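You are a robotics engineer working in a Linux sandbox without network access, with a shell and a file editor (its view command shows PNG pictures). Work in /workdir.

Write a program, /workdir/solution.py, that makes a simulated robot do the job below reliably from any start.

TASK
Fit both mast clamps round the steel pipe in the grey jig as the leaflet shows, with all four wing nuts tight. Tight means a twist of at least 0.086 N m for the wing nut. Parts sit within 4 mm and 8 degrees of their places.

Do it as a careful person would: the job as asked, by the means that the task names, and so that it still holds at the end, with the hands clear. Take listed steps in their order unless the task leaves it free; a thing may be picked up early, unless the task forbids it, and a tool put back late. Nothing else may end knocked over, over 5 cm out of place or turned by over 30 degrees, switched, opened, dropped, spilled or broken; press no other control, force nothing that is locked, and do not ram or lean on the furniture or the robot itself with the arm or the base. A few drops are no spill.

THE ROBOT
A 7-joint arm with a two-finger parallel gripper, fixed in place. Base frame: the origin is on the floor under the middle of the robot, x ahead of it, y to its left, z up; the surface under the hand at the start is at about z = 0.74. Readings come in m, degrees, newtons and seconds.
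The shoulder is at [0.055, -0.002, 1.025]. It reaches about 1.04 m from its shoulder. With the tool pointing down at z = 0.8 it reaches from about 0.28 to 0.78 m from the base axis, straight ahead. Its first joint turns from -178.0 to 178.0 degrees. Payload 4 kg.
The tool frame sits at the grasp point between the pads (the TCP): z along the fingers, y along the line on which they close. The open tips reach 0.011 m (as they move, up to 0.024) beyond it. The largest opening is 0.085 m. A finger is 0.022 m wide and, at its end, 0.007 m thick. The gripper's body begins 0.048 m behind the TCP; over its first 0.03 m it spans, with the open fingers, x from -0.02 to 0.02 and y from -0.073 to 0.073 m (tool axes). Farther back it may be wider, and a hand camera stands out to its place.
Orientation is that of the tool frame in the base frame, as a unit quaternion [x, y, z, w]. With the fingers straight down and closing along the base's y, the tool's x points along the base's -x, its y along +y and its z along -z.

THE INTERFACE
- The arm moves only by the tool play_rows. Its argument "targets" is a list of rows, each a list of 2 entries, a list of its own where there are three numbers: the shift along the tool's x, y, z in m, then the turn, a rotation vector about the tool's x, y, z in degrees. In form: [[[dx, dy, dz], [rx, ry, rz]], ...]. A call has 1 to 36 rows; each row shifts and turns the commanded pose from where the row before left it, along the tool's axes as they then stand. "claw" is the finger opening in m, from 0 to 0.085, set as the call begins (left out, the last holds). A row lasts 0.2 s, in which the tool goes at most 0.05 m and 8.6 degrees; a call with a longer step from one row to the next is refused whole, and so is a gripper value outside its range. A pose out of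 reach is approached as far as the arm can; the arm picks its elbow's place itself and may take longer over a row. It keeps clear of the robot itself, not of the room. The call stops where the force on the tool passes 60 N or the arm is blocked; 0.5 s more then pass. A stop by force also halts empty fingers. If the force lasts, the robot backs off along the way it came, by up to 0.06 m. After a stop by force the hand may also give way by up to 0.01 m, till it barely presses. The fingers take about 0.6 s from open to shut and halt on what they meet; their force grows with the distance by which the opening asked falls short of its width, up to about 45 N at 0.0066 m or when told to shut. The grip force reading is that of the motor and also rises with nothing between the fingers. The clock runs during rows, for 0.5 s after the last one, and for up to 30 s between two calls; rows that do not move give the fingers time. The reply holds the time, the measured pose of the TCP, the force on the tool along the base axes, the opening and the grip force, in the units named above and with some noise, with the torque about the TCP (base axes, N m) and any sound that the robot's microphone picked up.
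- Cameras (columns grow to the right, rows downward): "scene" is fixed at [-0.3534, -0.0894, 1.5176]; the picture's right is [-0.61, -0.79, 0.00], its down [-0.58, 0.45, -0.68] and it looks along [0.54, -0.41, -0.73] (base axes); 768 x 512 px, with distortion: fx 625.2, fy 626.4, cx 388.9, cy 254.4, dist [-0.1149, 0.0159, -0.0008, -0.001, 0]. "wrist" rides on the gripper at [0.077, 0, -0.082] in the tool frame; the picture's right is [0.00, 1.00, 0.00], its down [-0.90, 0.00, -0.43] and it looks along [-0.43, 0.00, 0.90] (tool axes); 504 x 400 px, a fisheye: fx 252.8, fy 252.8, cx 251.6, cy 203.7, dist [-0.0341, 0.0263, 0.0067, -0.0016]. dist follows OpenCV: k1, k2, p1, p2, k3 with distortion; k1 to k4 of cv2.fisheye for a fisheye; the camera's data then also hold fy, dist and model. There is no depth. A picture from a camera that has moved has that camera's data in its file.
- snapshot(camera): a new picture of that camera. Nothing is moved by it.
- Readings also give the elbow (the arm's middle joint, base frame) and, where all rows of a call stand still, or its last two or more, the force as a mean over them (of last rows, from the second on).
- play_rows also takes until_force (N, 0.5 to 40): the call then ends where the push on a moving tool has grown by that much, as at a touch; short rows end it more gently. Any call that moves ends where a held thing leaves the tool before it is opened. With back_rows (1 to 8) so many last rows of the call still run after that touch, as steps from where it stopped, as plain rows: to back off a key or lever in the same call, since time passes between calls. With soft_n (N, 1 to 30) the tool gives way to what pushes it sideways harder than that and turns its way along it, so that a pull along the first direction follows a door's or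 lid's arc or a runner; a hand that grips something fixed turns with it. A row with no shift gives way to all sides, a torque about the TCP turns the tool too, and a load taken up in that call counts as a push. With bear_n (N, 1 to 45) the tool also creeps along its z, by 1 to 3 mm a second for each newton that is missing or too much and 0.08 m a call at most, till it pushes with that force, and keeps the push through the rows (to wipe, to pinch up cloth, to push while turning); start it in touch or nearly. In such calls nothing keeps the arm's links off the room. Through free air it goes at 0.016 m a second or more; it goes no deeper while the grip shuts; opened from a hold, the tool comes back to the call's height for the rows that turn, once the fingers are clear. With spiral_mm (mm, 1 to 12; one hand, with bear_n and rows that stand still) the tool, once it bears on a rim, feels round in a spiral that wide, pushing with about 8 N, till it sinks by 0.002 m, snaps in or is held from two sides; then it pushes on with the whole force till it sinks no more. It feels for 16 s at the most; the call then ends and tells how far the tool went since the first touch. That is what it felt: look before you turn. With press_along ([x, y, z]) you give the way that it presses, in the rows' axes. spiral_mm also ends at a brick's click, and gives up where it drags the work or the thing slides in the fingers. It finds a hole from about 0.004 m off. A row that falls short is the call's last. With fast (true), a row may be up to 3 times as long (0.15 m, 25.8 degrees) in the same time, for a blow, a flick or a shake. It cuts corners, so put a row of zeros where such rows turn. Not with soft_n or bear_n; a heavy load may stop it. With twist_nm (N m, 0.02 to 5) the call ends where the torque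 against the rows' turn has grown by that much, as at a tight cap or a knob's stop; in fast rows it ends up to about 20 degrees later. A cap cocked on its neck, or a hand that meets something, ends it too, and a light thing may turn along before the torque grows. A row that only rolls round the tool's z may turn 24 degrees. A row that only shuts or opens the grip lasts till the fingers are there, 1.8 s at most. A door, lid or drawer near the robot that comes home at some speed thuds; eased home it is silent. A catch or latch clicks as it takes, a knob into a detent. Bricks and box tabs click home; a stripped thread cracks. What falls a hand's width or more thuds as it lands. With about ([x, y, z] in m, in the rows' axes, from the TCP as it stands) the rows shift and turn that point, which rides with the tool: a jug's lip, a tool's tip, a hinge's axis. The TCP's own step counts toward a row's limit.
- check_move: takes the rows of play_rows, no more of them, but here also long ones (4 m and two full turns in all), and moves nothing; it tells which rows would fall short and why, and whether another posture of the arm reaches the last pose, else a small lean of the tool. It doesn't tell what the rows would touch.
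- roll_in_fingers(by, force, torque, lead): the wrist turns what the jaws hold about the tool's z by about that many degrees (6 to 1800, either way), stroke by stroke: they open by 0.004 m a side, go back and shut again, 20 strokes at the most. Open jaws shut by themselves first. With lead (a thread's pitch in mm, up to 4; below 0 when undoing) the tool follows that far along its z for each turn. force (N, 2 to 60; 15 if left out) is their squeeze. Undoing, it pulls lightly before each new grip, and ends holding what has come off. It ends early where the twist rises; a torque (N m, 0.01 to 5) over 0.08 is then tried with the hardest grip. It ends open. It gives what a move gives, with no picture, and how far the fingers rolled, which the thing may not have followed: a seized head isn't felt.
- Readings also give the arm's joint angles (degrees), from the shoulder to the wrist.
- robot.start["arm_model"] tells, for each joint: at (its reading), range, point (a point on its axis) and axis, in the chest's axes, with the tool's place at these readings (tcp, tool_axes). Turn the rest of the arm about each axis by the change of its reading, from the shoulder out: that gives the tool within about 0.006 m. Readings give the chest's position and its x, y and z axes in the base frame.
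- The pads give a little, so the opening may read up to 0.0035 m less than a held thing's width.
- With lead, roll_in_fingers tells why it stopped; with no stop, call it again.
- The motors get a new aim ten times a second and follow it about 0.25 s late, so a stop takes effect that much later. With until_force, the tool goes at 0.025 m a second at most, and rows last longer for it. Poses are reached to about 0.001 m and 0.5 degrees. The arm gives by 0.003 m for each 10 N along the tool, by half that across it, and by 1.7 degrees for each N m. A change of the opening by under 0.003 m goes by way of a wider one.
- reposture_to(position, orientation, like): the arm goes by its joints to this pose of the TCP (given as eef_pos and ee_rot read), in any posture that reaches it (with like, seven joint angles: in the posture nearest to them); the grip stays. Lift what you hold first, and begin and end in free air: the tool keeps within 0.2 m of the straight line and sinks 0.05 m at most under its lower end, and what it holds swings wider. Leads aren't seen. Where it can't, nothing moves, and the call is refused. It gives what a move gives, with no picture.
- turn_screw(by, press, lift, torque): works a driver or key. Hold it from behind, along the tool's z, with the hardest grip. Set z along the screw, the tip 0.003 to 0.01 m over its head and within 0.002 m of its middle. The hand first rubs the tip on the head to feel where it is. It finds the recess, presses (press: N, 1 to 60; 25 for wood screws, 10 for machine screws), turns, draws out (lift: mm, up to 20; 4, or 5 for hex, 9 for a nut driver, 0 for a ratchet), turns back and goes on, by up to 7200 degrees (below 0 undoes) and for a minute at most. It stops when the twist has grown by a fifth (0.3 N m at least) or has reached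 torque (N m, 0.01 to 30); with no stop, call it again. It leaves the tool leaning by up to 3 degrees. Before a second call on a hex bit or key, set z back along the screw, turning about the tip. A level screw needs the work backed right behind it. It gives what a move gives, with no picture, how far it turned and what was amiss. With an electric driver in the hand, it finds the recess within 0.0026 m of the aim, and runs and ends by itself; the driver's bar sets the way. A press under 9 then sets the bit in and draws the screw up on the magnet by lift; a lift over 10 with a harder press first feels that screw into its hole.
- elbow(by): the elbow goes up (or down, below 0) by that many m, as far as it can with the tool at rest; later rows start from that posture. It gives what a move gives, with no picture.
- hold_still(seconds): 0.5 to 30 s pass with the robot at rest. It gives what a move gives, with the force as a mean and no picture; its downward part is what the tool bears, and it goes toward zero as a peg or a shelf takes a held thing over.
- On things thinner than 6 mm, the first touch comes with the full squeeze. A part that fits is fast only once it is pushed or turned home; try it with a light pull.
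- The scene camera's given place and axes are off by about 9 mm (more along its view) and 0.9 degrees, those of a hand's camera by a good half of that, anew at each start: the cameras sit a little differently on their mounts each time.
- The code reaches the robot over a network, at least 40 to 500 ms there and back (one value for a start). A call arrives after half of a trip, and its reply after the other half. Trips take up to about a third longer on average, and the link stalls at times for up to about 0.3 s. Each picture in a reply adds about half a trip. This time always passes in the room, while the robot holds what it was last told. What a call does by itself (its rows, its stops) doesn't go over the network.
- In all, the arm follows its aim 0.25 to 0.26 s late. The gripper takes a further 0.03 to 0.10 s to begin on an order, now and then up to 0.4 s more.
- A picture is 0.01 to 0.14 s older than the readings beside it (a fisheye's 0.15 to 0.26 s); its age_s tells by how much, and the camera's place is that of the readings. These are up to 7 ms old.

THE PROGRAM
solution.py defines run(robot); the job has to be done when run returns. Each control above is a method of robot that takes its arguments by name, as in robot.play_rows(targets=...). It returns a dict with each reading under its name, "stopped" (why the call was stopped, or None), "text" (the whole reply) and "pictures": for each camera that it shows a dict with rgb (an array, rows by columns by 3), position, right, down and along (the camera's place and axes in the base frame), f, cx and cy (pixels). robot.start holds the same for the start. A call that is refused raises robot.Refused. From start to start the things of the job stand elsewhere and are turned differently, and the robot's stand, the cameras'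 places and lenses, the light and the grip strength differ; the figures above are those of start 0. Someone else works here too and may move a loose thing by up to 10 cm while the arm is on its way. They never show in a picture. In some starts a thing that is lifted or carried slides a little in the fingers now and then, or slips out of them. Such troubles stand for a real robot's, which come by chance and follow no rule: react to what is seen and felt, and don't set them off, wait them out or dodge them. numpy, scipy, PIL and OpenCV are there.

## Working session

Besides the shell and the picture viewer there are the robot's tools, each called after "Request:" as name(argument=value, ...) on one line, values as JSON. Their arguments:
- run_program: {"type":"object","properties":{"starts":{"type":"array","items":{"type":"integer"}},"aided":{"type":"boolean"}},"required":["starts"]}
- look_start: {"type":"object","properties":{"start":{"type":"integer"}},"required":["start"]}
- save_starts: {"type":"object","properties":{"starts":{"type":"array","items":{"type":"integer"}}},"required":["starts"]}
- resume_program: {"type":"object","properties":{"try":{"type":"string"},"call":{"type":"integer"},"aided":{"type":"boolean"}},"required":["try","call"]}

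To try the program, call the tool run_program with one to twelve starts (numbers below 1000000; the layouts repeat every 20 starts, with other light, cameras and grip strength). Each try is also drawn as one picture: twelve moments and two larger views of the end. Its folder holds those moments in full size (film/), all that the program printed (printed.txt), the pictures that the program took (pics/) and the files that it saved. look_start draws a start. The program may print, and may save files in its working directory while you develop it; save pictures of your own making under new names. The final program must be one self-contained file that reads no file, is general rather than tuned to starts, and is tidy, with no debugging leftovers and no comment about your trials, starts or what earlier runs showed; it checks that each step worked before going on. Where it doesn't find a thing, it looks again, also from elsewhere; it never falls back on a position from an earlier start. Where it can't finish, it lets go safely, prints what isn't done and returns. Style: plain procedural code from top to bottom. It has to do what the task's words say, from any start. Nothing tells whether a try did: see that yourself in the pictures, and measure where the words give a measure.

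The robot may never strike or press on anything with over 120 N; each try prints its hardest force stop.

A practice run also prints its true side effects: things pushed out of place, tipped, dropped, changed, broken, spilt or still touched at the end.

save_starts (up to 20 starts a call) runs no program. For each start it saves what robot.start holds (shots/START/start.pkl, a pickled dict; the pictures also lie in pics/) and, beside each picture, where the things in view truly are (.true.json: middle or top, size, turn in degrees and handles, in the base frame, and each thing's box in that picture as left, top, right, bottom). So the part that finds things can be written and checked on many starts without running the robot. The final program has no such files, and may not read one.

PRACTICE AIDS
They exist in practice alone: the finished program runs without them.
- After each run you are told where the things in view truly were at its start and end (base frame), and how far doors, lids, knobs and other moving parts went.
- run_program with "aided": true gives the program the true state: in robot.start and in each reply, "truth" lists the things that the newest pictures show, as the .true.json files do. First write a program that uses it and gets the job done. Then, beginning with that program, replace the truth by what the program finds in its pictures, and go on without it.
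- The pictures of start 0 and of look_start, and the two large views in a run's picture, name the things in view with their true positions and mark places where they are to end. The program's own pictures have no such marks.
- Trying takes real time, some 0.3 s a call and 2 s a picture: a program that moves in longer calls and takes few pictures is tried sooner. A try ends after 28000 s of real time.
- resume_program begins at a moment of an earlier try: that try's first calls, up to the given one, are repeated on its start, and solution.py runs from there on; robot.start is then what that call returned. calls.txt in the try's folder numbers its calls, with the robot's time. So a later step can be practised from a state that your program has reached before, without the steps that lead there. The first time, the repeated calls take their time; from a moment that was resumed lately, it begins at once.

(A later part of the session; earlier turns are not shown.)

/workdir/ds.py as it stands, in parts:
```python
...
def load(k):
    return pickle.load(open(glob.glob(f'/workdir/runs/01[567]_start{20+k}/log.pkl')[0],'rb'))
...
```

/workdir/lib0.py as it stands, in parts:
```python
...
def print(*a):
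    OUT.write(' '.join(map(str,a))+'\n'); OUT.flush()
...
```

Request:
run_program(starts=[140,141,142,143,144,145,146,147,148,149])

```text
start 140: the program ran to its end; ended at 2006 s after 1594 calls; force stops 0; side effects: saddle on the floor; picture: runs/048_start140/film.png
truly, at the start (base frame, m): grey clamp jig middle [0.159, -0.514, 0.773], turned 143.0 degrees; short steel pipe middle [0.449, -0.653, 0.77], turned -170.0 degrees; u-bolt middle [0.483, -0.545, 0.758], turned 100.0 degrees; pipe saddle middle [-0.113, -0.641, 0.756], turned -34.0 degrees; u-bolt middle [0.38, -0.563, 0.758], turned 100.0 degrees; pipe saddle middle [-0.045, -0.403, 0.752], turned 54.0 degrees; wing nut middle [0.004, -0.477, 0.75], turned 99.0 degrees; wing nut middle [-0.094, -0.47, 0.75], turned 13.0 degrees; wing nut middle [0.008, -0.708, 0.75], turned -143.0 degrees; wing nut middle [-0.188, -0.626, 0.754], turned -93.0 degrees; red pipe tray middle [0.439, -0.599, 0.749], turned -170.0 degrees
truly, at the end (base frame, m): grey clamp jig middle [0.159, -0.514, 0.773], turned 143.0 degrees; short steel pipe middle [0.159, -0.514, 0.784], turned 143.0 degrees; u-bolt middle [0.118, -0.482, 0.79], turned -38.0 degrees; pipe saddle middle [0.202, -0.547, 0.807], turned -37.0 degrees; u-bolt middle [0.2, -0.546, 0.79], turned -37.0 degrees; wing nut middle [0.004, -0.477, 0.75], turned 99.0 degrees; wing nut middle [-0.094, -0.47, 0.75], turned 13.0 degrees; wing nut middle [0.008, -0.708, 0.75], turned -143.0 degrees; wing nut middle [-0.188, -0.626, 0.754], turned -93.0 degrees; red pipe tray middle [0.439, -0.598, 0.749], turned -170.0 degrees
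Setback: a move was stopped: stopped in row 9: the held thing left the tool; the commanded pose is now the measured one
Setback: a move was stopped: stopped in row 1: the held thing left the tool; the commanded pose is now the measured one
Setback: the saddle is not where it was
Setback: a saddle was not found
Setback: a saddle was not found
Setback: a saddle was not found
Setback: a saddle was not found
Setback: a saddle was not found
Setback: a saddle was not found
Setback: a saddle was not found
Setback: a saddle was not found
Setback: a saddle was not found
Setback: a saddle was not found
Setback: a saddle was not found
Setback: a saddle was not found
Setback: a saddle was not found
Setback: a saddle was not found
Setback: a saddle was not found
Setback: a saddle was not found
Setback: a saddle was not found
Setback: a saddle was not found
Setback: a saddle was not found
Setback: a saddle was not found
Not done: set a saddle on a U-bolt; run a wing nut down; tighten a wing nut; make sure that a wing nut is still tight; look the assembly over

start 141: the program ran to its end; ended at 1424 s after 832 calls; force stops 0; side effects: none; picture: runs/048_start141/film.png
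truly, at the start (base frame, m): grey clamp jig middle [0.678, -0.095, 0.773], turned -90.0 degrees; short steel pipe middle [0.535, 0.115, 0.764], turned 91.0 degrees; u-bolt middle [0.67, 0.241, 0.758], turned 179.0 degrees; pipe saddle middle [0.571, -0.519, 0.752], turned 81.0 degrees; u-bolt middle [0.668, 0.137, 0.758], turned 179.0 degrees; pipe saddle middle [0.628, -0.346, 0.754], turned 85.0 degrees; wing nut middle [0.775, -0.176, 0.75], turned 93.0 degrees; wing nut middle [0.778, -0.116, 0.75], turned -86.0 degrees; wing nut middle [0.554, -0.13, 0.75], turned -26.0 degrees; wing nut middle [0.643, -0.29, 0.754], turned -8.0 degrees; red pipe tray middle [0.715, 0.188, 0.749], turned -91.0 degrees
truly, at the end (base frame, m): grey clamp jig middle [0.678, -0.095, 0.773], turned -90.0 degrees; short steel pipe middle [0.678, -0.095, 0.784], turned -90.0 degrees; u-bolt middle [0.678, -0.043, 0.79], turned -91.0 degrees; pipe saddle middle [0.678, -0.043, 0.807], turned 90.0 degrees; pipe saddle middle [0.678, -0.147, 0.807], turned 90.0 degrees; wing nut middle [0.65, -0.042, 0.829], turned -37.0 degrees; wing nut middle [0.707, -0.043, 0.828], turned 22.0 degrees; wing nut middle [0.708, -0.147, 0.828], turned -158.0 degrees; wing nut middle [0.651, -0.147, 0.83], turned 147.0 degrees; red saddle tray middle [0.722, -0.371, 0.746], turned -89.0 degrees; red pipe tray middle [0.715, 0.188, 0.749], turned -91.0 degrees
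Both clamps are fitted and tight.

start 142: the program ran to its end; ended at 1521 s after 868 calls; force stops 0; side effects: none; picture: runs/048_start142/film.png
truly, at the start (base frame, m): grey clamp jig middle [0.52, -0.143, 0.773], turned 154.0 degrees; short steel pipe middle [0.695, 0.194, 0.77], turned -84.0 degrees; u-bolt middle [0.59, 0.235, 0.758], turned -174.0 degrees; pipe saddle middle [0.709, -0.105, 0.752], turned 23.0 degrees; u-bolt middle [0.6, 0.132, 0.758], turned -174.0 degrees; pipe saddle middle [0.463, -0.358, 0.752], turned 157.0 degrees; wing nut middle [0.628, 0.017, 0.75], turned -124.0 degrees; wing nut middle [0.525, -0.277, 0.75], turned 127.0 degrees; wing nut middle [0.788, -0.442, 0.75], turned -105.0 degrees; wing nut middle [0.557, -0.529, 0.75], turned 1.0 degrees; red pipe tray middle [0.64, 0.188, 0.749], turned -84.0 degrees; teal t-shirt middle [0.777, 0.419, 0.777]
truly, at the end (base frame, m): grey clamp jig middle [0.52, -0.143, 0.773], turned 154.0 degrees; short steel pipe middle [0.52, -0.143, 0.784], turned 154.0 degrees; u-bolt middle [0.473, -0.121, 0.79], turned 153.0 degrees; pipe saddle middle [0.473, -0.12, 0.807], turned -26.0 degrees; u-bolt middle [0.567, -0.166, 0.79], turned 154.0 degrees; pipe saddle middle [0.567, -0.165, 0.807], turned 154.0 degrees; wing nut middle [0.555, -0.19, 0.829], turned -147.0 degrees; wing nut middle [0.58, -0.139, 0.828], turned 5.0 degrees; wing nut middle [0.461, -0.145, 0.829], turned -137.0 degrees; wing nut middle [0.486, -0.094, 0.828], turned 168.0 degrees; red saddle tray middle [0.658, -0.38, 0.746], turned -90.0 degrees; mast clamps leaflet middle [0.884, -0.168, 0.873], turned -92.0 degrees
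Both clamps are fitted and tight.

start 143: the program ran to its end; ended at 1348 s after 813 calls; force stops 0; side effects: none; picture: runs/048_start143/film.png
truly, at the start (base frame, m): grey clamp jig middle [0.54, 0.133, 0.773], turned -178.0 degrees; short steel pipe middle [0.693, 0.335, 0.77], turned -92.0 degrees; u-bolt middle [0.594, 0.389, 0.758], turned 178.0 degrees; pipe saddle middle [0.592, -0.389, 0.752], turned 91.0 degrees; u-bolt middle [0.591, 0.285, 0.758], turned 178.0 degrees; pipe saddle middle [0.673, -0.257, 0.756], turned -100.0 degrees; wing nut middle [0.622, -0.029, 0.75], turned -84.0 degrees; wing nut middle [0.81, -0.211, 0.75], turned 95.0 degrees; wing nut middle [0.5, -0.048, 0.75], turned -72.0 degrees; wing nut middle [0.727, 0.009, 0.75], turned -144.0 degrees; red pipe tray middle [0.639, 0.336, 0.749], turned -92.0 degrees
truly, at the end (base frame, m): grey clamp jig middle [0.54, 0.133, 0.773], turned -178.0 degrees; short steel pipe middle [0.541, 0.133, 0.784], turned -178.0 degrees; u-bolt middle [0.488, 0.131, 0.79], turned -179.0 degrees; pipe saddle middle [0.592, 0.135, 0.807], turned -178.0 degrees; u-bolt middle [0.592, 0.135, 0.79], turned 1.0 degrees; pipe saddle middle [0.488, 0.131, 0.807], turned 2.0 degrees; wing nut middle [0.593, 0.108, 0.83], turned -95.0 degrees; wing nut middle [0.489, 0.103, 0.829], turned 135.0 degrees; wing nut middle [0.591, 0.165, 0.827], turned -136.0 degrees; wing nut middle [0.488, 0.16, 0.829], turned 51.0 degrees; red pipe tray middle [0.638, 0.336, 0.749], turned -92.0 degrees; mast clamps leaflet middle [0.89, 0.064, 0.873], turned -94.0 degrees; red saddle tray middle [0.644, -0.206, 0.746], turned -100.0 degrees
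Both clamps are fitted and tight.

start 144: the program ran to its end; ended at 1458 s after 897 calls; force stops 0; side effects: none; picture: runs/048_start144/film.png
truly, at the start (base frame, m): grey clamp jig middle [0.609, -0.043, 0.773], turned -73.0 degrees; short steel pipe middle [0.756, 0.237, 0.77], turned -95.0 degrees; u-bolt middle [0.661, 0.298, 0.758], turned 175.0 degrees; pipe saddle middle [0.52, -0.266, 0.752], turned 173.0 degrees; u-bolt middle [0.651, 0.194, 0.758], turned 175.0 degrees; pipe saddle middle [0.674, -0.386, 0.756], turned 175.0 degrees; wing nut middle [0.527, -0.435, 0.75], turned 39.0 degrees; wing nut middle [0.764, -0.234, 0.754], turned 29.0 degrees; wing nut middle [0.575, -0.246, 0.75], turned -176.0 degrees; wing nut middle [0.662, -0.296, 0.754], turned 32.0 degrees; red pipe tray middle [0.701, 0.242, 0.749], turned -95.0 degrees
truly, at the end (base frame, m): grey clamp jig middle [0.609, -0.043, 0.773], turned -73.0 degrees; short steel pipe middle [0.609, -0.044, 0.784], turned 107.0 degrees; u-bolt middle [0.594, 0.007, 0.79], turned -73.0 degrees; pipe saddle middle [0.624, -0.093, 0.807], turned 107.0 degrees; u-bolt middle [0.624, -0.093, 0.79], turned -74.0 degrees; pipe saddle middle [0.594, 0.007, 0.807], turned 107.0 degrees; wing nut middle [0.598, -0.1, 0.829], turned 23.0 degrees; wing nut middle [0.568, -0.001, 0.829], turned 72.0 degrees; wing nut middle [0.652, -0.085, 0.828], turned 11.0 degrees; wing nut middle [0.622, 0.015, 0.828], turned 166.0 degrees; red saddle tray middle [0.708, -0.326, 0.746], turned -90.0 degrees
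Setback: a move was stopped: stopped in row 8: the held thing left the tool; the commanded pose is now the measured one
Setback: the saddle has moved
Both clamps are fitted and tight.

start 145: the program ran to its end; ended at 1523 s after 885 calls; force stops 0; side effects: none; picture: runs/048_start145/film.png
truly, at the start (base frame, m): grey clamp jig middle [0.749, 0.036, 0.773], turned -70.0 degrees; short steel pipe middle [0.804, 0.296, 0.77], turned -86.0 degrees; u-bolt middle [0.7, 0.34, 0.758], turned -176.0 degrees; pipe saddle middle [0.84, -0.237, 0.756], turned 33.0 degrees; u-bolt middle [0.708, 0.237, 0.758], turned -176.0 degrees; pipe saddle middle [0.856, -0.378, 0.754], turned 100.0 degrees; wing nut middle [0.612, -0.316, 0.75], turned 134.0 degrees; wing nut middle [0.683, -0.162, 0.75], turned 21.0 degrees; wing nut middle [0.601, -0.263, 0.75], turned -165.0 degrees; wing nut middle [0.646, -0.395, 0.75], turned 76.0 degrees
truly, at the end (base frame, m): grey clamp jig middle [0.749, 0.036, 0.773], turned -70.0 degrees; short steel pipe middle [0.749, 0.036, 0.784], turned 110.0 degrees; u-bolt middle [0.732, 0.085, 0.79], turned -71.0 degrees; pipe saddle middle [0.767, -0.013, 0.807], turned 110.0 degrees; u-bolt middle [0.767, -0.013, 0.79], turned -71.0 degrees; pipe saddle middle [0.732, 0.085, 0.807], turned 110.0 degrees; wing nut middle [0.74, -0.022, 0.829], turned -51.0 degrees; wing nut middle [0.759, 0.094, 0.828], turned -151.0 degrees; wing nut middle [0.794, -0.003, 0.828], turned 10.0 degrees; wing nut middle [0.705, 0.076, 0.829], turned 179.0 degrees
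Setback: the fingers missed the saddle
Both clamps are fitted and tight.

start 146: the program ran to its end; ended at 1400 s after 791 calls; force stops 0; side effects: none; picture: runs/048_start146/film.png
truly, at the start (base frame, m): grey clamp jig middle [0.546, -0.083, 0.773], turned -167.0 degrees; short steel pipe middle [0.513, 0.145, 0.764], turned -82.0 degrees; u-bolt middle [0.612, 0.342, 0.758], turned -180.0 degrees; pipe saddle middle [0.675, -0.291, 0.756], turned -90.0 degrees; u-bolt middle [0.612, 0.238, 0.758], turned -180.0 degrees; pipe saddle middle [0.467, -0.338, 0.752], turned -41.0 degrees; wing nut middle [0.69, -0.376, 0.754], turned 150.0 degrees; wing nut middle [0.555, -0.446, 0.75], turned -135.0 degrees; wing nut middle [0.62, -0.355, 0.754], turned 69.0 degrees; wing nut middle [0.754, -0.136, 0.75], turned -65.0 degrees; red saddle tray middle [0.66, -0.286, 0.746], turned -86.0 degrees
truly, at the end (base frame, m): grey clamp jig middle [0.546, -0.083, 0.773], turned -167.0 degrees; short steel pipe middle [0.547, -0.083, 0.784], turned -167.0 degrees; u-bolt middle [0.495, -0.094, 0.79], turned -168.0 degrees; pipe saddle middle [0.496, -0.094, 0.807], turned -167.0 degrees; u-bolt middle [0.597, -0.072, 0.79], turned 13.0 degrees; pipe saddle middle [0.598, -0.071, 0.807], turned 13.0 degrees; wing nut middle [0.489, -0.066, 0.828], turned -39.0 degrees; wing nut middle [0.59, -0.043, 0.828], turned -43.0 degrees; wing nut middle [0.501, -0.122, 0.829], turned 73.0 degrees; wing nut middle [0.603, -0.099, 0.829], turned 84.0 degrees; red saddle tray middle [0.66, -0.286, 0.746], turned -86.0 degrees; mast clamps leaflet middle [0.894, 0.041, 0.873], turned -86.0 degrees
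Setback: the nut has moved
Both clamps are fitted and tight.

start 147: the program ran to its end; ended at 1336 s after 791 calls; force stops 0; side effects: none; picture: runs/048_start147/film.png
truly, at the start (base frame, m): grey clamp jig middle [0.558, -0.081, 0.773], turned -173.0 degrees; short steel pipe middle [0.708, 0.222, 0.77], turned -91.0 degrees; u-bolt middle [0.608, 0.275, 0.758], turned 179.0 degrees; pipe saddle middle [0.756, -0.335, 0.756], turned 154.0 degrees; u-bolt middle [0.607, 0.171, 0.758], turned 179.0 degrees; pipe saddle middle [0.49, -0.323, 0.752], turned -142.0 degrees; wing nut middle [0.499, 0.047, 0.75], turned -27.0 degrees; wing nut middle [0.491, -0.217, 0.75], turned 14.0 degrees; wing nut middle [0.737, -0.141, 0.75], turned -121.0 degrees; wing nut middle [0.655, -0.367, 0.754], turned 11.0 degrees
truly, at the end (base frame, m): grey clamp jig middle [0.558, -0.081, 0.773], turned -173.0 degrees; short steel pipe middle [0.559, -0.081, 0.784], turned -173.0 degrees; u-bolt middle [0.506, -0.088, 0.79], turned -173.0 degrees; pipe saddle middle [0.507, -0.088, 0.807], turned 7.0 degrees; u-bolt middle [0.61, -0.075, 0.79], turned 7.0 degrees; pipe saddle middle [0.61, -0.075, 0.807], turned -173.0 degrees; wing nut middle [0.606, -0.046, 0.829], turned -176.0 degrees; wing nut middle [0.613, -0.103, 0.829], turned 45.0 degrees; wing nut middle [0.503, -0.059, 0.828], turned -20.0 degrees; wing nut middle [0.51, -0.116, 0.829], turned 53.0 degrees; red saddle tray middle [0.671, -0.327, 0.746], turned -92.0 degrees; mast clamps leaflet middle [0.892, -0.055, 0.873], turned -91.0 degrees
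Both clamps are fitted and tight.

start 148: the program ran to its end; ended at 1356 s after 846 calls; force stops 0; side effects: none; picture: runs/048_start148/film.png
truly, at the start (base frame, m): grey clamp jig middle [0.562, 0.025, 0.773], turned 81.0 degrees; short steel pipe middle [0.705, 0.271, 0.77], turned -89.0 degrees; u-bolt middle [0.603, 0.322, 0.758], turned -179.0 degrees; pipe saddle middle [0.553, -0.359, 0.754], turned -84.0 degrees; u-bolt middle [0.604, 0.218, 0.758], turned -179.0 degrees; pipe saddle middle [0.52, -0.202, 0.752], turned -28.0 degrees; wing nut middle [0.562, -0.45, 0.75], turned -77.0 degrees; wing nut middle [0.731, -0.289, 0.754], turned -178.0 degrees; wing nut middle [0.779, -0.358, 0.75], turned -74.0 degrees; wing nut middle [0.704, -0.116, 0.75], turned -63.0 degrees; red pipe tray middle [0.65, 0.271, 0.749], turned -89.0 degrees
truly, at the end (base frame, m): grey clamp jig middle [0.562, 0.025, 0.773], turned 81.0 degrees; short steel pipe middle [0.562, 0.024, 0.784], turned 81.0 degrees; u-bolt middle [0.554, -0.026, 0.79], turned 80.0 degrees; pipe saddle middle [0.555, -0.026, 0.807], turned -99.0 degrees; u-bolt middle [0.57, 0.076, 0.79], turned 80.0 degrees; pipe saddle middle [0.571, 0.076, 0.807], turned 81.0 degrees; wing nut middle [0.599, 0.071, 0.828], turned 64.0 degrees; wing nut middle [0.527, -0.022, 0.829], turned -13.0 degrees; wing nut middle [0.583, -0.031, 0.828], turned -110.0 degrees; wing nut middle [0.543, 0.081, 0.83], turned -166.0 degrees; mast clamps leaflet middle [0.877, 0.009, 0.873], turned -90.0 degrees; red saddle tray middle [0.658, -0.28, 0.746], turned -90.0 degrees; red pipe tray middle [0.649, 0.271, 0.749], turned -89.0 degrees
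Both clamps are fitted and tight.

start 149: the program ran to its end; ended at 1395 s after 950 calls; force stops 0; side effects: saddle on the floor; picture: runs/048_start149/film.png
truly, at the start (base frame, m): grey clamp jig middle [0.585, -0.072, 0.773], turned 39.0 degrees; short steel pipe middle [0.717, 0.171, 0.77], turned -91.0 degrees; u-bolt middle [0.617, 0.225, 0.758], turned 179.0 degrees; pipe saddle middle [0.474, -0.277, 0.752], turned 119.0 degrees; u-bolt middle [0.615, 0.121, 0.758], turned 179.0 degrees; pipe saddle middle [0.799, -0.431, 0.752], turned -134.0 degrees; wing nut middle [0.684, -0.434, 0.754], turned 166.0 degrees; wing nut middle [0.687, -0.307, 0.754], turned 42.0 degrees; wing nut middle [0.577, -0.22, 0.75], turned 165.0 degrees; wing nut middle [0.545, -0.525, 0.75], turned 143.0 degrees; red pipe tray middle [0.662, 0.172, 0.749], turned -91.0 degrees; mast clamps leaflet middle [0.882, -0.15, 0.873], turned -89.0 degrees
truly, at the end (base frame, m): grey clamp jig middle [0.585, -0.072, 0.773], turned 39.0 degrees; short steel pipe middle [0.586, -0.071, 0.784], turned -141.0 degrees; u-bolt middle [0.545, -0.104, 0.79], turned 38.0 degrees; pipe saddle middle [0.024, 0.457, 0.012], turned 38.0 degrees; u-bolt middle [0.626, -0.039, 0.79], turned 39.0 degrees; pipe saddle middle [0.627, -0.039, 0.807], turned -141.0 degrees; wing nut middle [0.684, -0.434, 0.754], turned 166.0 degrees; wing nut middle [0.687, -0.307, 0.754], turned 42.0 degrees; wing nut middle [0.578, -0.208, 0.747], turned -146.0 degrees; wing nut middle [0.545, -0.525, 0.75], turned 143.0 degrees; red pipe tray middle [0.662, 0.172, 0.749], turned -91.0 degrees; mast clamps leaflet middle [0.882, -0.15, 0.873], turned -89.0 degrees
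Setback: a move was stopped: stopped in row 9: the held thing left the tool; the commanded pose is now the measured one
Setback: a move was stopped: the held thing left the tool; the commanded pose is now the measured one
Setback: the saddle is not where it was
Setback: the saddle is not where it was
Setback: the saddle is not where it was
Setback: the saddle is not where it was
Setback: the saddle is not where it was
Setback: the saddle is not where it was
Setback: the saddle is not where it was
Setback: the saddle is not where it was
Setback: the saddle is not where it was
Setback: the saddle is not where it was
Setback: the saddle is not where it was
Setback: the saddle is not where it was
Setback: the saddle is not where it was
Setback: the saddle is not where it was
Setback: the saddle is not where it was
Setback: the saddle is not where it was
Setback: the saddle is not where it was
Setback: the saddle is not where it was
Setback: a saddle was not found
Setback: a saddle was not found
Setback: the saddle is not where it was
Not done: set a saddle on a U-bolt; run a wing nut down; tighten a wing nut; make sure that a wing nut is still tight; look the assembly over
```

```bash
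cd /workdir; for k in 140 149; do d=runs/048_start$k; ls $d; grep -n "left the tool" $d/calls.txt | cut -c1-250; done; head -5 runs/048_start140/calls.txt | cut -c1-300; cat src/g_hand.py
```

```text
calls.txt
film
film.png
pics
printed.txt
solution.py
calls.txt
film
film.png
pics
printed.txt
solution.py
1 5.2 s play_rows
2 6.0 s play_rows
3 6.0 s snapshot
4 8.4 s play_rows
5 9.2 s play_rows


# ---------------------------------------------------------------- taking and putting

def nudge(shift, step=0.04, **options):
    """Goes by a shift from the commanded pose."""
    return move(S.p + shift, step=step, **options)


def feel(shift, force, step=0.004):
    """Goes slowly by a shift, till something pushes back. Tells whether it did."""
    start, axes = S.p, S.R
    stopped = nudge(shift, step, until_force=force)
    must(stopped, "as much as was asked")
    if stopped:
        S.p, S.R = start + unit(shift) * ((S.p - start) @ unit(shift)), axes
    return bool(stopped)


def carried(item):
    """The pose of a held part, as the hand stands now."""
    p, R = measured()
    return thing(item.kind, p + R @ item.in_hand.p, R @ item.in_hand.R)


def hand_for(item, goal):
    """The pose of the tool that brings a held part to a goal."""
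    R = goal.R @ item.in_hand.R.T
    return goal.p - R @ item.in_hand.p, R


def gripped(hold):
    """Whether the fingers stand as wide as they should in this grip."""
    least = hold.width - 0.0035 if hold.shut else 0.0012
    return least < S.reply["opening"] < hold.width + 0.0035


def slid(item, view):
    """Where a view shows a held part to be. It is likeliest to have slid down or turned between the pads."""
    before = carried(item)
    _, y, z = view.tool.T
    pads = view.tcp + (finger_tip(view.opening) - 0.005) * z
    down = unit(y[2] * y - UP)
    aside = np.cross(y, down)
    pairs = np.array(list(product(np.arange(-0.002, 0.0101, 0.001), np.arange(-0.008, 0.0081, 0.001))))
    shifts, odds = pairs @ [down, aside], np.abs(pairs) @ [4, 12]
    trials = []
    for pitch in range(-30, 31, 3):
        trial = thing(item.kind, pads + spin(pitch * y) @ (before.p - pads), spin(pitch * y) @ before.R)
        scores = agreement([view], trial, shifts, 2.0) - odds - 0.003 * abs(pitch)
        trial.p, trial.score = trial.p + shifts[scores.argmax()], scores.max()
        trials.append(trial)
    none = np.zeros(3)
    freedom = np.array([np.r_[0.0007 * down, none], np.r_[0.0003 * aside, none], np.r_[0.0002 * y, none],
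                        np.r_[np.radians(1) * np.cross(y, before.p - pads), y]])
    trials = [max(trials, key=lambda t: t.score), before]
    return max((fit_edges([view], trial, freedom, (3, 2, 1.5)) for trial in trials), key=lambda t: t.score)


def check_hold(item):
    """Makes sure that a part is still in the hand, and notes how it has slid there. Returns a view past it."""
    view = look()
    if not gripped(item.hold):
        raise Setback(f"the {item.kind} has slipped out of the hand")
    if item.hold.shut:
        whole = mask_hand(SimpleNamespace(**vars(view)))
        best, before = slid(item, whole), carried(item)
        before.score = agreement([whole], before)[0]
        log("hold", item.kind, view.opening, round(before.score, 2), round(best.score, 2), ((best.p - before.p) @ view.tool * 1e3).round(1),
            (turn_between(before.R, best.R) @ before.R.T @ view.tool).round(1), versus(before))
        if best.score < 0.25:
            raise Setback(f"the {item.kind} is not in the hand as it should be")
        if best.score > before.score + (0.18 if item.kind == "nut" else 0.13):
            item.in_hand = thing(item.kind, (best.p - view.tcp) @ view.tool, view.tool.T @ best.R)
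    return view


def grasp(item, hold, views):
    """Shuts the fingers on a part that these views show."""
    if hold is None:
        raise Setback(f"there is no way to grip the {item.kind}")
    p, R = tool_pose(laid_flat(item), hold)
    travel(drawn_in(p - 0.045 * R[:, 2], R), R, claw=max(hold.opening, 0.05))
    view, score = look(), item.score
    fit_edges(views + [view], item, loose(0.002, 0.001, 3, 1))
    log("before grip", item.kind, round(item.score, 2), round(agreement([view], item)[0], 2), versus(item))
    if agreement([view], item)[0] < 0.55 * score:
        raise Setback(f"the {item.kind} has moved")
    flat = laid_flat(item)
    p, R = tool_pose(flat, hold)
    gap = p[2] + finger_tip(hold.width) * R[2, 2] - 0.011 * abs(R[2, 0]) - ground(item.p[None])[0]
    if 0 < gap < 0.0015:  # a thin part that lies flat is only caught by fingers that brush what it lies on
        p = p - (gap + 0.0003) * UP
    item.snags.append(hold)
    must(rest(2, claw=hold.opening))
    settle(p - 0.022 * R[:, 2], R, 0.0012)
    if feel(0.021 * R[:, 2], 4):
        raise Setback(f"the fingers met something beside the {item.kind}")
    settle(p, R, 0.001)
    must(rest(3, claw=hold.shut))
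    if not gripped(hold):
        raise Setback(f"the fingers missed the {item.kind}")
    item.snags, item.rank = item.snags[:-1] if hold.shut else [], -1
    item.hold, item.in_hand, S.held = hold, thing(item.kind, (flat.p - p) @ R, R.T @ flat.R), item


def lift(item):
    """Lifts a part that has just been gripped. If it weighs too much, something has come along: all is put back."""
    p = S.p
    must(move(drawn_in(p + 0.035 * UP, S.R), step=0.015))
    if -S.reply["ft_force"][2] > (6 if item.kind == "pipe" else 3.5):
        must(move(p, step=0.01))
        release(item)
        item.snags.append(item.hold)
        raise Setback(f"something came along with the {item.kind}")


def release(item):
    """Opens the fingers and draws the hand back."""
    at = carried(item)
    item.p, item.R, S.held = at.p, at.R, None
    must(rest(3, claw=item.hold.opening))
    must(nudge(-0.03 * S.R[:, 2], 0.012), "fell short")


def lower(p, R, height, force):
    """Lowers the tool to a pose from a height, till something touches. Returns how far above the pose that is."""
    settle(p + height * UP, R)
    feel(-(height + 0.003) * UP, force)
    log("lowered", round((measured()[0][2] - p[2]) * 1e3, 1), S.reply["ft_force"])
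    return measured()[0][2] - p[2]


def put_down(item, pose, slack):
    """Sets a held part down on the table or a tray, where it may touch by slack too early."""
    p, R = tool_pose(pose, item.hold)
    travel(drawn_in(p + 0.04 * UP, R), R)
    if lower(p, R, 0.03, 3) > slack:
        S.bare = S.bare[np.linalg.norm((S.bare[:, :3] - middle(pose))[:, :2], axis=1) > 0.07]
        raise Setback(f"something is in the way of the {item.kind}")
    release(item)


def draw_over(nut, start, way, length, yaws, leans):
    """Presses the shut finger tips on the top of a nut and draws them along. Tells whether there was room for that."""
    points = surroundings(nut)
    for lean, yaw in product(leans, yaws):
        R = pointing_down(bearing(way) + yaw, lean, bearing(way))
        p = start - finger_tip(0) * R[:, 2]
        end = p + (length + 0.004) * way - (start[2] - body(nut)[:, 2].min() - 0.004 - lean / 7000) * UP
        if all(reachable(at, R) and room(at, R, 0, points) > 0 for at in (p - 0.02 * R[:, 2], p, end)):
            break
    else:
        return False
    travel(p - 0.02 * R[:, 2], R, claw=0)
    settle(p, R, 0.0006)
    shifts = np.r_[np.zeros(4), np.arange(0.0009, length, 0.0009)]
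    stopped = follow([(S.p + shift * way, S.R) for shift in shifts], bear_n=4, press_along=(-S.R[2]).tolist())
    S.p, nut.p = np.r_[S.p[:2], measured()[0][2]], nut.p + 0.6 * length * way
    must(stopped, "fell short")
    must(nudge(0.004 * way + 0.001 * UP, 0.002))
    must(nudge(-0.03 * R[:, 2], 0.01))
    log("rolled", lean, length)
    return True


def roll_over(nut):
    """Rolls a toppled nut onto its foot. Tells whether there was room for that."""
    flat = laid_flat(nut)
    foot, way = -flat.R[:, 2], unit(np.cross(flat.R[:, 0], UP))
    way = way if way @ foot >= 0 else -way
    rim = flat.p + 0.008 * ((foot @ way) * UP - foot[2] * way)
    length = 0.026 if foot[2] > 0.3 else 0.015
    return flat is not nut and draw_over(nut, rim + 0.006 * way, way, length, (0, 180), [0])


def rake_out(nut):
    """Draws a nut that lies too near the assembly to be gripped away from it. Tells whether there was room for that."""
    side = S.jig.R[:, 1] * np.sign((nut.p - S.jig.p) @ S.jig.R[:, 1])
    top = np.r_[middle(nut)[:2], body(nut)[:, 2].max()]
    ways = [spin(yaw * UP) @ side for yaw in (0, 30, -30, 60, -60, 90, -90)]
    return any(draw_over(nut, top - 0.004 * way + aside * side, way, 0.028, (90, -90), (0, 12, 24, 36, 45))
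               for aside, way in product((0, 0.004, 0.008), ways))


def back_off():
    """Gets the hand out into free air after a setback, with nothing in it that it has not lifted."""
    item = S.held
    if item and S.reply["opening"] < item.hold.shut + 0.0012:
        item.p, item.place, S.held = np.r_[carried(item).p[:2], item.p[2]], None, None
    elif item and item.place:
        S.held = None
    if not S.held:
        rest(3, claw=min(0.085, S.reply["opening"] + 0.012))
        nudge(-0.025 * S.R[:, 2], 0.012)
    move(drawn_in(S.p + 0.03 * UP, S.R), step=0.015)
    S.p, S.R = measured()
```

```bash
cd /workdir && sed -n 120,269p src/a_motion.py; sed -n 60,128p src/e_plan.py
```

```text
def with_twist(p, R, twist):
    """The tool axes R rolled so that the last joint reads this twist."""
    return R @ spin((twist_at(p, R) - twist) * UP)


def drawn_in(p, R):
    """The place p, moved along the arm's radius if that is needed to reach it."""
    out = heading(azimuth(p))
    for shift in sorted(np.arange(-0.3, 0.3, 0.005), key=abs):
        if reachable(p + shift * out, with_twist(p + shift * out, R, 0)):
            return p + shift * out
    return p


def measured():
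    return np.array(S.reply["eef_pos"]), Rotation.from_quat(S.reply["ee_rot"]).as_matrix()


def joints_now():
    return np.array(S.reply["joint angles"])


def follow(poses, **options):
    """Leads the tool through these poses. Returns why it was stopped, or None."""
    for first in range(0, len(poses), 36):
        rows = []
        for p, R in poses[first:first + 36]:
            rows.append([(S.R.T @ (p - S.p)).tolist(), turn_between(S.R, R).tolist()])
            S.p, S.R = p, R
        S.reply = S.robot.play_rows(targets=rows, **options)
        note("rows", len(rows), options)
        p, R = measured()
        if S.reply["stopped"] or "out of reach" in S.reply["text"]:
            S.p, S.R = p, R
            return S.reply["stopped"] or "fell short"
        if np.linalg.norm(p - S.p) > 0.012 or np.linalg.norm(turn_between(R, S.R)) > 4:
            return "fell short"
    return None


def must(stopped, unless=None):
    if stopped and not (unless and unless in stopped):
        raise Setback("a move was stopped: " + stopped)


def eased(count):
    """Fractions of a way, in about count even steps with a gentler first and last one."""
    steps = np.ones(max(1, int(np.ceil(count))))
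    if len(steps) > 1:
        steps = np.r_[0.4, steps, 0.4]
    return np.cumsum(steps) / steps.sum()


def line(p0, R0, p1, R1, step=0.04):
    turn = turn_between(R0, R1)
    count = max(np.linalg.norm(p1 - p0) / step, np.linalg.norm(turn) / 8)
    return [(p0 + t * (p1 - p0), R0 @ spin(t * turn)) for t in eased(count)]


def unrolled(p, z):
    """Tool axes along z with x pointing away from the robot."""
    x = unit(np.cross(z, heading(azimuth(p) + 90)))
    return np.column_stack([x, np.cross(z, x), z])


def arc(p0, R0, p1, R1):
    """Poses round the robot from one pose to another that keep the last joint in its range."""
    def winding(p, R):
        twist = twist_at(p, R)
        return twist + wrap(-turn_between(unrolled(p, R[:, 2]), R)[2] - twist)

    roll0, roll1 = winding(p0, R0), winding(p1, R1)
    if R0 is S.R:
        joints = joints_now()
        roll0 += 360 * round((joints[6] + joints[4] * np.cos(np.radians(joints[5])) - roll0) / 360)
    swing = wrap(azimuth(p1) - azimuth(p0))

    def pose(t):
        p = S.shoulder + (radius(p0) + t * (radius(p1) - radius(p0))) * heading(azimuth(p0) + t * swing)
        p[2] = p0[2] + t * (p1[2] - p0[2])
        z = spin(t * swing * UP) @ unit((1 - t) * R0[:, 2] + t * spin(-swing * UP) @ R1[:, 2])
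        return p, unrolled(p, z) @ spin(-(roll0 + t * (roll1 - roll0)) * UP)

    fine = [pose(t) for t in np.linspace(0, 1, 21)]
    cost = np.cumsum([0] + [max(np.linalg.norm(b[0] - a[0]) / 0.042, np.linalg.norm(turn_between(a[1], b[1])) / 7.6) + 1e-9
                            for a, b in zip(fine, fine[1:])])
    return [pose(np.interp(t * cost[-1], cost, np.linspace(0, 1, 21))) for t in eased(cost[-1])]


def move(p, R=None, step=0.04, **options):
    """Goes in a straight line."""
    return follow(line(S.p, S.R, p, S.R if R is None else R, step), **options)


def rest(rows=2, **options):
    return follow([(S.p, S.R)] * rows, **options)


def settle(p, R, within=0.0008):
    """Goes to a pose close by and takes out what the readings show to be missing."""
    must(follow(line(S.p, S.R, p, R) + [(p, R)]))
    for gain in (0.7, 0.5, 0.4):
        at, axes = measured()
        if np.linalg.norm((p - at) * [1, 1, 0.7]) < within and np.linalg.norm(turn_between(axes, R)) < 0.7:
            return
        pose = (S.p + gain * (p - at), S.R @ spin(gain * turn_between(axes, R)))
        must(follow(line(S.p, S.R, *pose) + [pose]))


def roll(degrees, feed=0.0, about=np.zeros(3), before=0, step=22.5, **options):
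    """Rolls the tool round its z, through the point about, feeding it along z."""
    count = max(1, int(np.ceil(abs(degrees) / step)))
    poses = []
    for t in np.arange(1, count + 1) / count:
        R = S.R @ spin(t * degrees * UP)
        poses.append((S.p + S.R @ (about + t * feed * UP) - R @ about, R))
    return follow([(S.p, S.R)] * before + poses, **options)


def mean_force():
    """The force on the tool at rest."""
    must(rest(3))
    text = S.reply["text"]
    if "mean force: [" not in text:
        return np.array(S.reply["ft_force"])
    return np.array(text.split("mean force: [")[1].split("]")[0].split(","), float)


def reposture(joints):
    """Goes to a posture by the joints, in pieces that keep the tool near a straight line."""
    pieces = int(np.abs(joints - joints_now()).max() / 55) + 1
    for like in np.linspace(joints_now(), joints, pieces + 1)[1:]:
        p, R = forward(like)
        S.reply = S.robot.reposture_to(position=p.tolist(), orientation=Rotation.from_matrix(R).as_quat().tolist(),
                                       like=like.tolist())
        S.p, S.R = measured()
        note("reposture", like.round())
        must(S.reply["stopped"])


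def raise_elbow():
    """Undoes the drift of the elbow. With the upper arm near upright, that takes a move by the joints."""
    _, shoulder, swivel = joints_now()[:3]
    if abs(swivel) > 20 and shoulder > 12:
        S.reply = S.robot.elbow(by=0.3)
        note("elbow")
    elif abs(swivel) > 35 and S.p[2] > S.table + 0.15 and reachable(S.p, S.R):
        reposture(posture(S.p, S.R))
    for height, inward in product((0.09, 0.12, 0.15, 0.19, 0.24, 0.3), (False, True)):
        ends = [(drawn_in(np.r_[at[:2], max(at[2], S.table + height)], axes), axes) for at, axes in ((S.p, S.R), (p, R))]
        stops = ends
        if inward:
            between = S.shoulder + 0.5 * heading(azimuth(S.p) + wrap(azimuth(p) - azimuth(S.p)) / 2)
            between[2] = max(end[0][2] for end in ends)
            twist = np.clip((twist_at(S.p, S.R) + twist_at(p, R)) / 2, -150, 150)
            stops = [ends[0], (between, with_twist(between, pointing_down(0), twist)), ends[1]]
        rise = line(S.p, S.R, *ends[0]) if np.linalg.norm(ends[0][0] - S.p) > 1e-6 else []
        descent = line(*ends[1], p, R) if np.linalg.norm(ends[1][0] - p) > 1e-6 else []
        yield rise, [pose for a, b in zip(stops, stops[1:]) for pose in arc(*a, *b)], descent


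def clearance(poses, opening):
    points, load = np.vstack([surroundings(S.held), S.cloth]), load_box()
    return min(room(*pose, opening, points, load) for pose in poses)


def go_over(p, R, claw):
    """Goes to a pose, up and over whatever is in the way."""
    opening = max(S.reply["opening"], claw or 0)
    wanted = min(0.02, clearance([(S.p, S.R), (p, R)], opening)) - 0.001
    best = (-np.inf, None)
    for rise, across, descent in routes(p, R):
        merit = clearance(across + descent[:-1], opening)
        merit -= 0.003 * sum(not (reachable(*pose) and posture(*pose)[5] > 12) for pose in across[2:-2])
        if merit > best[0] + 0.001:
            best = (merit, rise + across + descent)
        if merit >= max(wanted, 0.012) or merit >= wanted and min(at[2] for at, _ in across) > S.table + 0.14:
            break
    log("travel", len(best[1]), round(best[0], 4), round(wanted, 4), "top", round(max(q[2] for q, _ in best[1]), 3))
    must(follow(best[1] + [(p, R)], **({} if claw is None else {"claw": claw})))


def perch(joints):
    """An upright posture with a well bent wrist and one halfway to these joints. That way has room all along,
    and keeps low and over the table as far as it can."""
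    p, _ = forward(joints)
    twist = np.clip(wrap(joints[6] + joints[4] * np.cos(np.radians(joints[5]))), -120, 120)
    options = []
    for height, reach in product((0.15, 0.22, 0.29), (0.58, 0.51, 0.44)):
        at = np.r_[(S.shoulder + reach * heading(azimuth(p)))[:2], S.table + height]
        upright = posture(at, with_twist(at, pointing_down(0), twist))
        for share in (0.5, 0.65, 0.8, 1.0):
            via = np.r_[upright[:4] + (1 - share) * (joints - upright)[:4], upright[4:] + share * (joints - upright)[4:]]
            way = [forward(between) for between in np.vstack([np.linspace(upright, via, 8), np.linspace(via, joints, 8)])]
            fall = max(at[2] - S.table + 2 * max(0, 0.06 - inside(S.top, at)) for at, _ in way)
            options.append((min(0.018, clearance(way, S.reply["opening"])) - 0.025 * fall, upright, via))
    log("perch", np.round([o[0] for o in options], 3))
    return max(options, key=lambda option: option[0])[1:]


def travel(p, R, claw=None):
    """Goes to a pose. Where the wrist has to pass through straight, it does so by the joints, in free air."""
    raise_elbow()
    if not well_bent(joints_now()):
        if S.p[2] < S.table + 0.09:
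            move(drawn_in(S.p + 0.04 * UP, S.R), step=0.02)
        for joints in perch(joints_now())[::-1]:
            reposture(joints)
    if well_bent(posture(p, R)):
        return go_over(p, R, claw)
    above = posture(drawn_in(np.r_[p[:2], max(p[2], S.table + 0.085)], R), R)
    upright, via = perch(above)
    go_over(*forward(upright), claw)
    reposture(via)
    reposture(above)
    must(follow(line(S.p, S.R, p, R) + [(p, R)]))
```

```bash
cd /workdir && cat sh.sh; ls runs/048_start140/pics | head -4; ls runs/048_start140/pics | wc -l; cat runs/048_start140/pics/$(ls runs/048_start140/pics | grep json | sed -n 10p); python - <<'E'
import json,glob,numpy as np
for k in (140,149):
    d=f'runs/048_start{k}'
    calls=[l.split() for l in open(d+'/calls.txt')]
    snaps=[c for c in calls if c[3]=='snapshot']
    fs=sorted(glob.glob(d+'/pics/*wrist.json'))
    print(k,len(snaps),len(fs))
    for i,f in enumerate(fs[:95]):
        j=json.load(open(f))
        if i>30: print(f[-14:-11],snaps[i-1][:2] if i else '',np.round(j['position'],2),np.round(j['along'],1))
E
```

```text
#!/bin/bash
# sh.sh start [grep-pattern] : show out.txt of the latest run of a start
cut -c1-${W:-170} $(ls -d /workdir/runs/*_start$1 | tail -1)/out.txt | grep -v travel | grep -E "${2:-.}"
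000_scene.json
000_scene.png
000_wrist.json
000_wrist.png
892
{"position": [0.2938, -0.518, 0.9322], "right": [-0.6341, -0.6393, 0.4349], "down": [-0.3283, 0.7318, 0.5973], "along": [-0.7002, 0.236, -0.6739], "f": 252.8, "cx": 251.6, "cy": 203.7, "fy": 252.8, "dist": [-0.0341, 0.0263, 0.0067, -0.0016], "model": "fisheye", "age_s": 0.248}140 444 445
036 ['155', '238.8'] [ 0.45 -0.42  1.13] [ 0.1 -0.1 -1. ]
039 ['161', '254.1'] [ 0.59 -0.22  1.13] [ 0.2 -0.1 -1. ]
045 ['164', '256.0'] [ 0.12 -0.5   0.97] [-0.   0.4 -0.9]
048 ['172', '269.9'] [ 0.1  -0.46  0.96] [ 0.4 -0.1 -0.9]
052 ['175', '274.4'] [ 0.13 -0.52  0.97] [ 0.4  0.1 -0.9]
055 ['179', '279.3'] [ 0.12 -0.45  0.95] [ 0.5 -0.2 -0.8]
058 ['182', '283.0'] [-0.12 -0.45  1.13] [-0.1 -0.2 -1. ]
061 ['185', '289.5'] [ 0.1  -0.49  1.13] [ 0.  -0.2 -1. ]
064 ['193', '298.5'] [ 0.31 -0.42  1.13] [ 0.1 -0.1 -1. ]
068 ['200', '308.0'] [ 0.47 -0.26  1.13] [ 0.1 -0.1 -1. ]
071 ['203', '311.9'] [ 0.5  -0.1   1.12] [-0.2  0.  -1. ]
074 ['206', '315.2'] [ 0.4  -0.3   1.12] [-0.1  0.1 -1. ]
077 ['209', '319.7'] [ 0.2  -0.43  1.12] [-0.   0.2 -1. ]
080 ['212', '325.3'] [-0.03 -0.44  1.12] [ 0.   0.2 -1. ]
083 ['222', '336.3'] [-0.24 -0.34  1.12] [ 0.1  0.1 -1. ]
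088 ['225', '341.2'] [-0.25 -0.49  1.13] [-0.1 -0.1 -1. ]
108 ['234', '355.5'] [ 0.1  -0.47  0.92] [ 0.7 -0.6 -0.3]
091 ['237', '360.0'] [-0.01 -0.57  1.13] [-0.  -0.2 -1. ]
094 ['241', '363.6'] [ 0.23 -0.55  1.13] [ 0.1 -0.2 -1. ]
097 ['244', '366.2'] [ 0.45 -0.43  1.13] [ 0.1 -0.1 -1. ]
101 ['247', '369.9'] [ 0.6  -0.22  1.14] [ 0.2 -0.1 -1. ]
108 ['250', '372.9'] [ 0.12 -0.5   0.97] [-0.1  0.4 -0.9]
111 ['254', '379.0'] [ 0.16 -0.48  0.96] [-0.5  0.1 -0.8]
115 ['270', '398.9'] [ 0.19 -0.52  0.97] [-0.4  0.1 -0.9]
118 ['273', '401.5'] [ 0.18 -0.46  0.96] [-0.3 -0.4 -0.8]
111 ['276', '406.1'] [ 0.11 -0.47  0.92] [ 0.7 -0.6 -0.4]
122 ['280', '409.7'] [-0.12 -0.45  1.13] [-0.1 -0.2 -1. ]
125 ['287', '418.8'] [ 0.1  -0.48  1.13] [ 0.  -0.2 -1. ]
128 ['290', '422.6'] [ 0.31 -0.42  1.13] [ 0.1 -0.1 -1. ]
131 ['293', '425.1'] [ 0.47 -0.26  1.13] [ 0.1 -0.1 -1. ]
134 ['296', '427.8'] [ 0.5  -0.1   1.12] [-0.2  0.  -1. ]
137 ['299', '433.9'] [ 0.39 -0.31  1.12] [-0.1  0.1 -1. ]
140 ['302', '437.1'] [ 0.2  -0.43  1.12] [-0.1  0.2 -1. ]
143 ['305', '440.4'] [-0.04 -0.44  1.12] [ 0.   0.2 -1. ]
148 ['308', '443.6'] [-0.24 -0.33  1.12] [ 0.1  0.1 -1. ]
151 ['311', '447.3'] [-0.24 -0.49  1.13] [-0.1 -0.1 -1. ]
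154 ['314', '450.3'] [-0.01 -0.57  1.13] [-0.  -0.2 -1. ]
157 ['317', '453.3'] [ 0.24 -0.55  1.13] [ 0.  -0.2 -1. ]
160 ['320', '456.4'] [ 0.45 -0.42  1.13] [ 0.1 -0.1 -1. ]
163 ['323', '459.4'] [ 0.6  -0.22  1.13] [ 0.2 -0.1 -1. ]
169 ['327', '465.8'] [ 0.12 -0.5   0.97] [-0.1  0.4 -0.9]
172 ['330', '469.1'] [ 0.16 -0.48  0.96] [-0.5  0.1 -0.8]
175 ['333', '472.3'] [ 0.19 -0.53  0.97] [-0.4  0.1 -0.9]
178 ['336', '475.5'] [ 0.18 -0.46  0.96] [-0.3 -0.4 -0.9]
182 ['340', '479.6'] [-0.12 -0.45  1.13] [-0.1 -0.2 -1. ]
185 ['344', '487.7'] [ 0.1  -0.48  1.13] [ 0.  -0.2 -1. ]
188 ['347', '490.6'] [ 0.31 -0.42  1.13] [ 0.1 -0.1 -1. ]
191 ['350', '494.1'] [ 0.47 -0.26  1.13] [ 0.1 -0.1 -1. ]
194 ['362', '507.1'] [ 0.51 -0.09  1.12] [-0.2  0.  -1. ]
197 ['365', '511.8'] [ 0.4  -0.31  1.12] [-0.1  0.1 -1. ]
200 ['368', '513.7'] [ 0.2  -0.43  1.12] [-0.1  0.2 -1. ]
203 ['376', '523.0'] [-0.03 -0.44  1.12] [ 0.   0.2 -1. ]
207 ['379', '526.0'] [-0.24 -0.33  1.12] [ 0.1  0.1 -1. ]
211 ['382', '528.7'] [-0.24 -0.49  1.13] [-0.1 -0.1 -1. ]
214 ['385', '531.8'] [-0.01 -0.57  1.13] [-0.  -0.2 -1. ]
217 ['388', '534.4'] [ 0.24 -0.55  1.13] [ 0.  -0.2 -1. ]
220 ['391', '537.1'] [ 0.45 -0.42  1.13] [ 0.1 -0.1 -1. ]
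224 ['394', '541.9'] [ 0.59 -0.22  1.13] [ 0.1 -0.1 -1. ]
231 ['397', '545.2'] [ 0.12 -0.5   0.97] [-0.1  0.4 -0.9]
234 ['400', '548.4'] [ 0.16 -0.48  0.96] [-0.5  0.1 -0.8]
238 ['403', '551.6'] [ 0.19 -0.52  0.97] [-0.4  0.1 -0.9]
123 ['406', '555.3'] [ 0.18 -0.56  0.98] [ 0.3  0.3 -0.9]
241 ['410', '561.1'] [ 0.18 -0.46  0.96] [-0.3 -0.4 -0.9]
245 ['413', '564.2'] [-0.12 -0.45  1.13] [-0.1 -0.2 -1. ]
149 237 238
158 ['159', '277.6'] [0.69 0.22 0.89] [-0.4  0.  -0.9]
172 ['165', '293.1'] [0.6  0.24 0.92] [ 0.3 -0.3 -0.9]
175 ['168', '295.6'] [0.65 0.26 0.91] [-0.2 -0.5 -0.9]
182 ['177', '312.2'] [0.53 0.23 0.91] [ 0.4 -0.  -0.9]
192 ['180', '316.7'] [0.56 0.22 0.91] [ 0.4 -0.  -0.9]
199 ['184', '322.4'] [ 0.45 -0.18  0.93] [ 0.7  0.6 -0.4]
202 ['187', '325.8'] [ 0.45 -0.18  0.93] [ 0.7  0.6 -0.4]
212 ['191', '336.0'] [ 0.56 -0.12  0.98] [-0.3  0.3 -0.9]
215 ['200', '347.7'] [ 0.52 -0.12  0.97] [ 0.2  0.4 -0.9]
219 ['204', '354.8'] [0.72 0.14 0.97] [-0.1  0.4 -0.9]
222 ['213', '370.8'] [0.66 0.12 0.96] [ 0.2  0.5 -0.9]
227 ['216', '374.5'] [0.72 0.25 0.9 ] [-0.  -0.4 -0.9]
237 ['219', '377.8'] [0.72 0.25 0.89] [-0.  -0.4 -0.9]
241 ['222', '381.5'] [ 0.65 -0.08  0.96] [-0.3 -0.3 -0.9]
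251 ['226', '387.4'] [ 0.6  -0.05  0.98] [-0.3 -0.3 -0.9]
254 ['229', '392.0'] [ 0.52 -0.03  0.97] [ 0.2 -0.5 -0.8]
257 ['232', '395.7'] [ 0.63 -0.02  0.97] [-0.  -0.4 -0.9]
260 ['243', '409.6'] [ 0.57 -0.02  0.96] [ 0.5 -0.4 -0.8]
265 ['251', '422.4'] [ 0.48 -0.25  0.91] [-0.  -0.4 -0.9]
268 ['254', '425.6'] [ 0.52 -0.28  0.91] [-0.5 -0.1 -0.9]
271 ['257', '430.0'] [ 0.54 -0.24  0.91] [-0.4 -0.2 -0.9]
283 ['260', '435.2'] [ 0.54 -0.24  0.9 ] [-0.4 -0.2 -0.9]
291 ['263', '444.1'] [ 0.65 -0.03  0.97] [-0.4 -0.2 -0.9]
294 ['272', '455.7'] [ 0.6  -0.03  0.96] [-0.1 -0.2 -1. ]
298 ['283', '474.7'] [ 0.55 -0.18  0.91] [-0.4 -0.1 -0.9]
301 ['287', '480.5'] [ 0.5  -0.15  0.91] [ 0.2 -0.5 -0.9]
304 ['291', '491.0'] [ 0.56 -0.32  0.84] [-0.2  0.8 -0.6]
314 ['301', '503.6'] [ 0.55 -0.31  0.83] [-0.2  0.8 -0.6]
325 ['310', '519.9'] [ 0.69 -0.2   0.92] [-0.1  0.4 -0.9]
330 ['313', '523.9'] [ 0.64 -0.19  0.92] [ 0.5  0.3 -0.9]
334 ['316', '535.5'] [ 0.75 -0.17  0.89] [-0.4  0.  -0.9]
344 ['327', '549.1'] [ 0.75 -0.17  0.88] [-0.4  0.  -0.9]
354 ['335', '567.0'] [ 0.69 -0.16  0.91] [-0.1 -0.4 -0.9]
357 ['338', '570.3'] [ 0.62 -0.14  0.9 ] [ 0.4 -0.5 -0.8]
361 ['341', '575.3'] [ 0.64 -0.32  0.82] [ 0.2  0.8 -0.5]
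372 ['344', '580.9'] [ 0.65 -0.29  0.82] [ 0.3  0.8 -0.5]
381 ['351', '592.2'] [ 0.65 -0.04  0.96] [-0.4  0.  -0.9]
384 ['355', '596.9'] [ 0.6  -0.04  0.96] [-0.1  0.  -1. ]
387 ['358', '600.2'] [0.54 0.39 0.91] [-0.3 -0.3 -0.9]
390 ['361', '603.5'] [0.52 0.34 0.91] [-0.2  0.4 -0.9]
397 ['364', '609.6'] [ 0.63 -0.06  0.97] [ 0.   0.4 -0.9]
402 ['367', '613.5'] [ 0.58 -0.06  0.96] [ 0.3  0.4 -0.8]
405 ['370', '617.4'] [ 0.58 -0.1   0.97] [ 0.1  0.4 -0.9]
408 ['373', '621.2'] [ 0.51 -0.09  0.95] [ 0.4  0.4 -0.8]
411 ['376', '625.5'] [0.5  0.21 1.13] [ 0.1  0.1 -1. ]
414 ['379', '629.1'] [ 0.55 -0.02  1.13] [ 0.2 -0.  -1. ]
417 ['382', '632.8'] [ 0.49 -0.23  1.13] [ 0.1 -0.1 -1. ]
420 ['385', '636.4'] [ 0.34 -0.4   1.13] [ 0.1 -0.1 -1. ]
423 ['388', '640.0'] [ 0.18 -0.44  1.12] [-0.   0.2 -1. ]
427 ['391', '644.6'] [ 0.38 -0.32  1.12] [-0.1  0.1 -1. ]
430 ['395', '649.6'] [ 0.5  -0.12  1.12] [-0.2  0.  -1. ]
433 ['398', '653.4'] [0.5  0.12 1.12] [-0.2 -0.1 -1. ]
436 ['401', '657.2'] [0.38 0.32 1.12] [-0.1 -0.1 -1. ]
439 ['404', '661.1'] [0.53 0.33 1.13] [ 0.1  0.1 -1. ]
443 ['407', '667.4'] [0.63 0.1  1.13] [ 0.2  0.  -1. ]
446 ['410', '671.2'] [ 0.62 -0.15  1.13] [ 0.2 -0.  -1. ]
449 ['413', '675.4'] [ 0.5  -0.37  1.13] [ 0.1 -0.1 -1. ]
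452 ['425', '691.0'] [ 0.3  -0.52  1.13] [ 0.1 -0.2 -1. ]
456 ['428', '697.1'] [ 0.78 -0.42  0.92] [-0.2  0.1 -1. ]
459 ['432', '701.3'] [ 0.74 -0.45  0.91] [-0.1  0.4 -0.9]
462 ['441', '715.2'] [ 0.81 -0.44  0.93] [-0.  0. -1.]
474 ['444', '718.5'] [ 0.82 -0.45  0.92] [-0.  0. -1.]
478 ['447', '721.8'] [ 0.65 -0.    0.99] [-0.  0. -1.]
482 ['450', '725.1'] [ 0.65 -0.06  0.99] [-0.  0. -1.]
```

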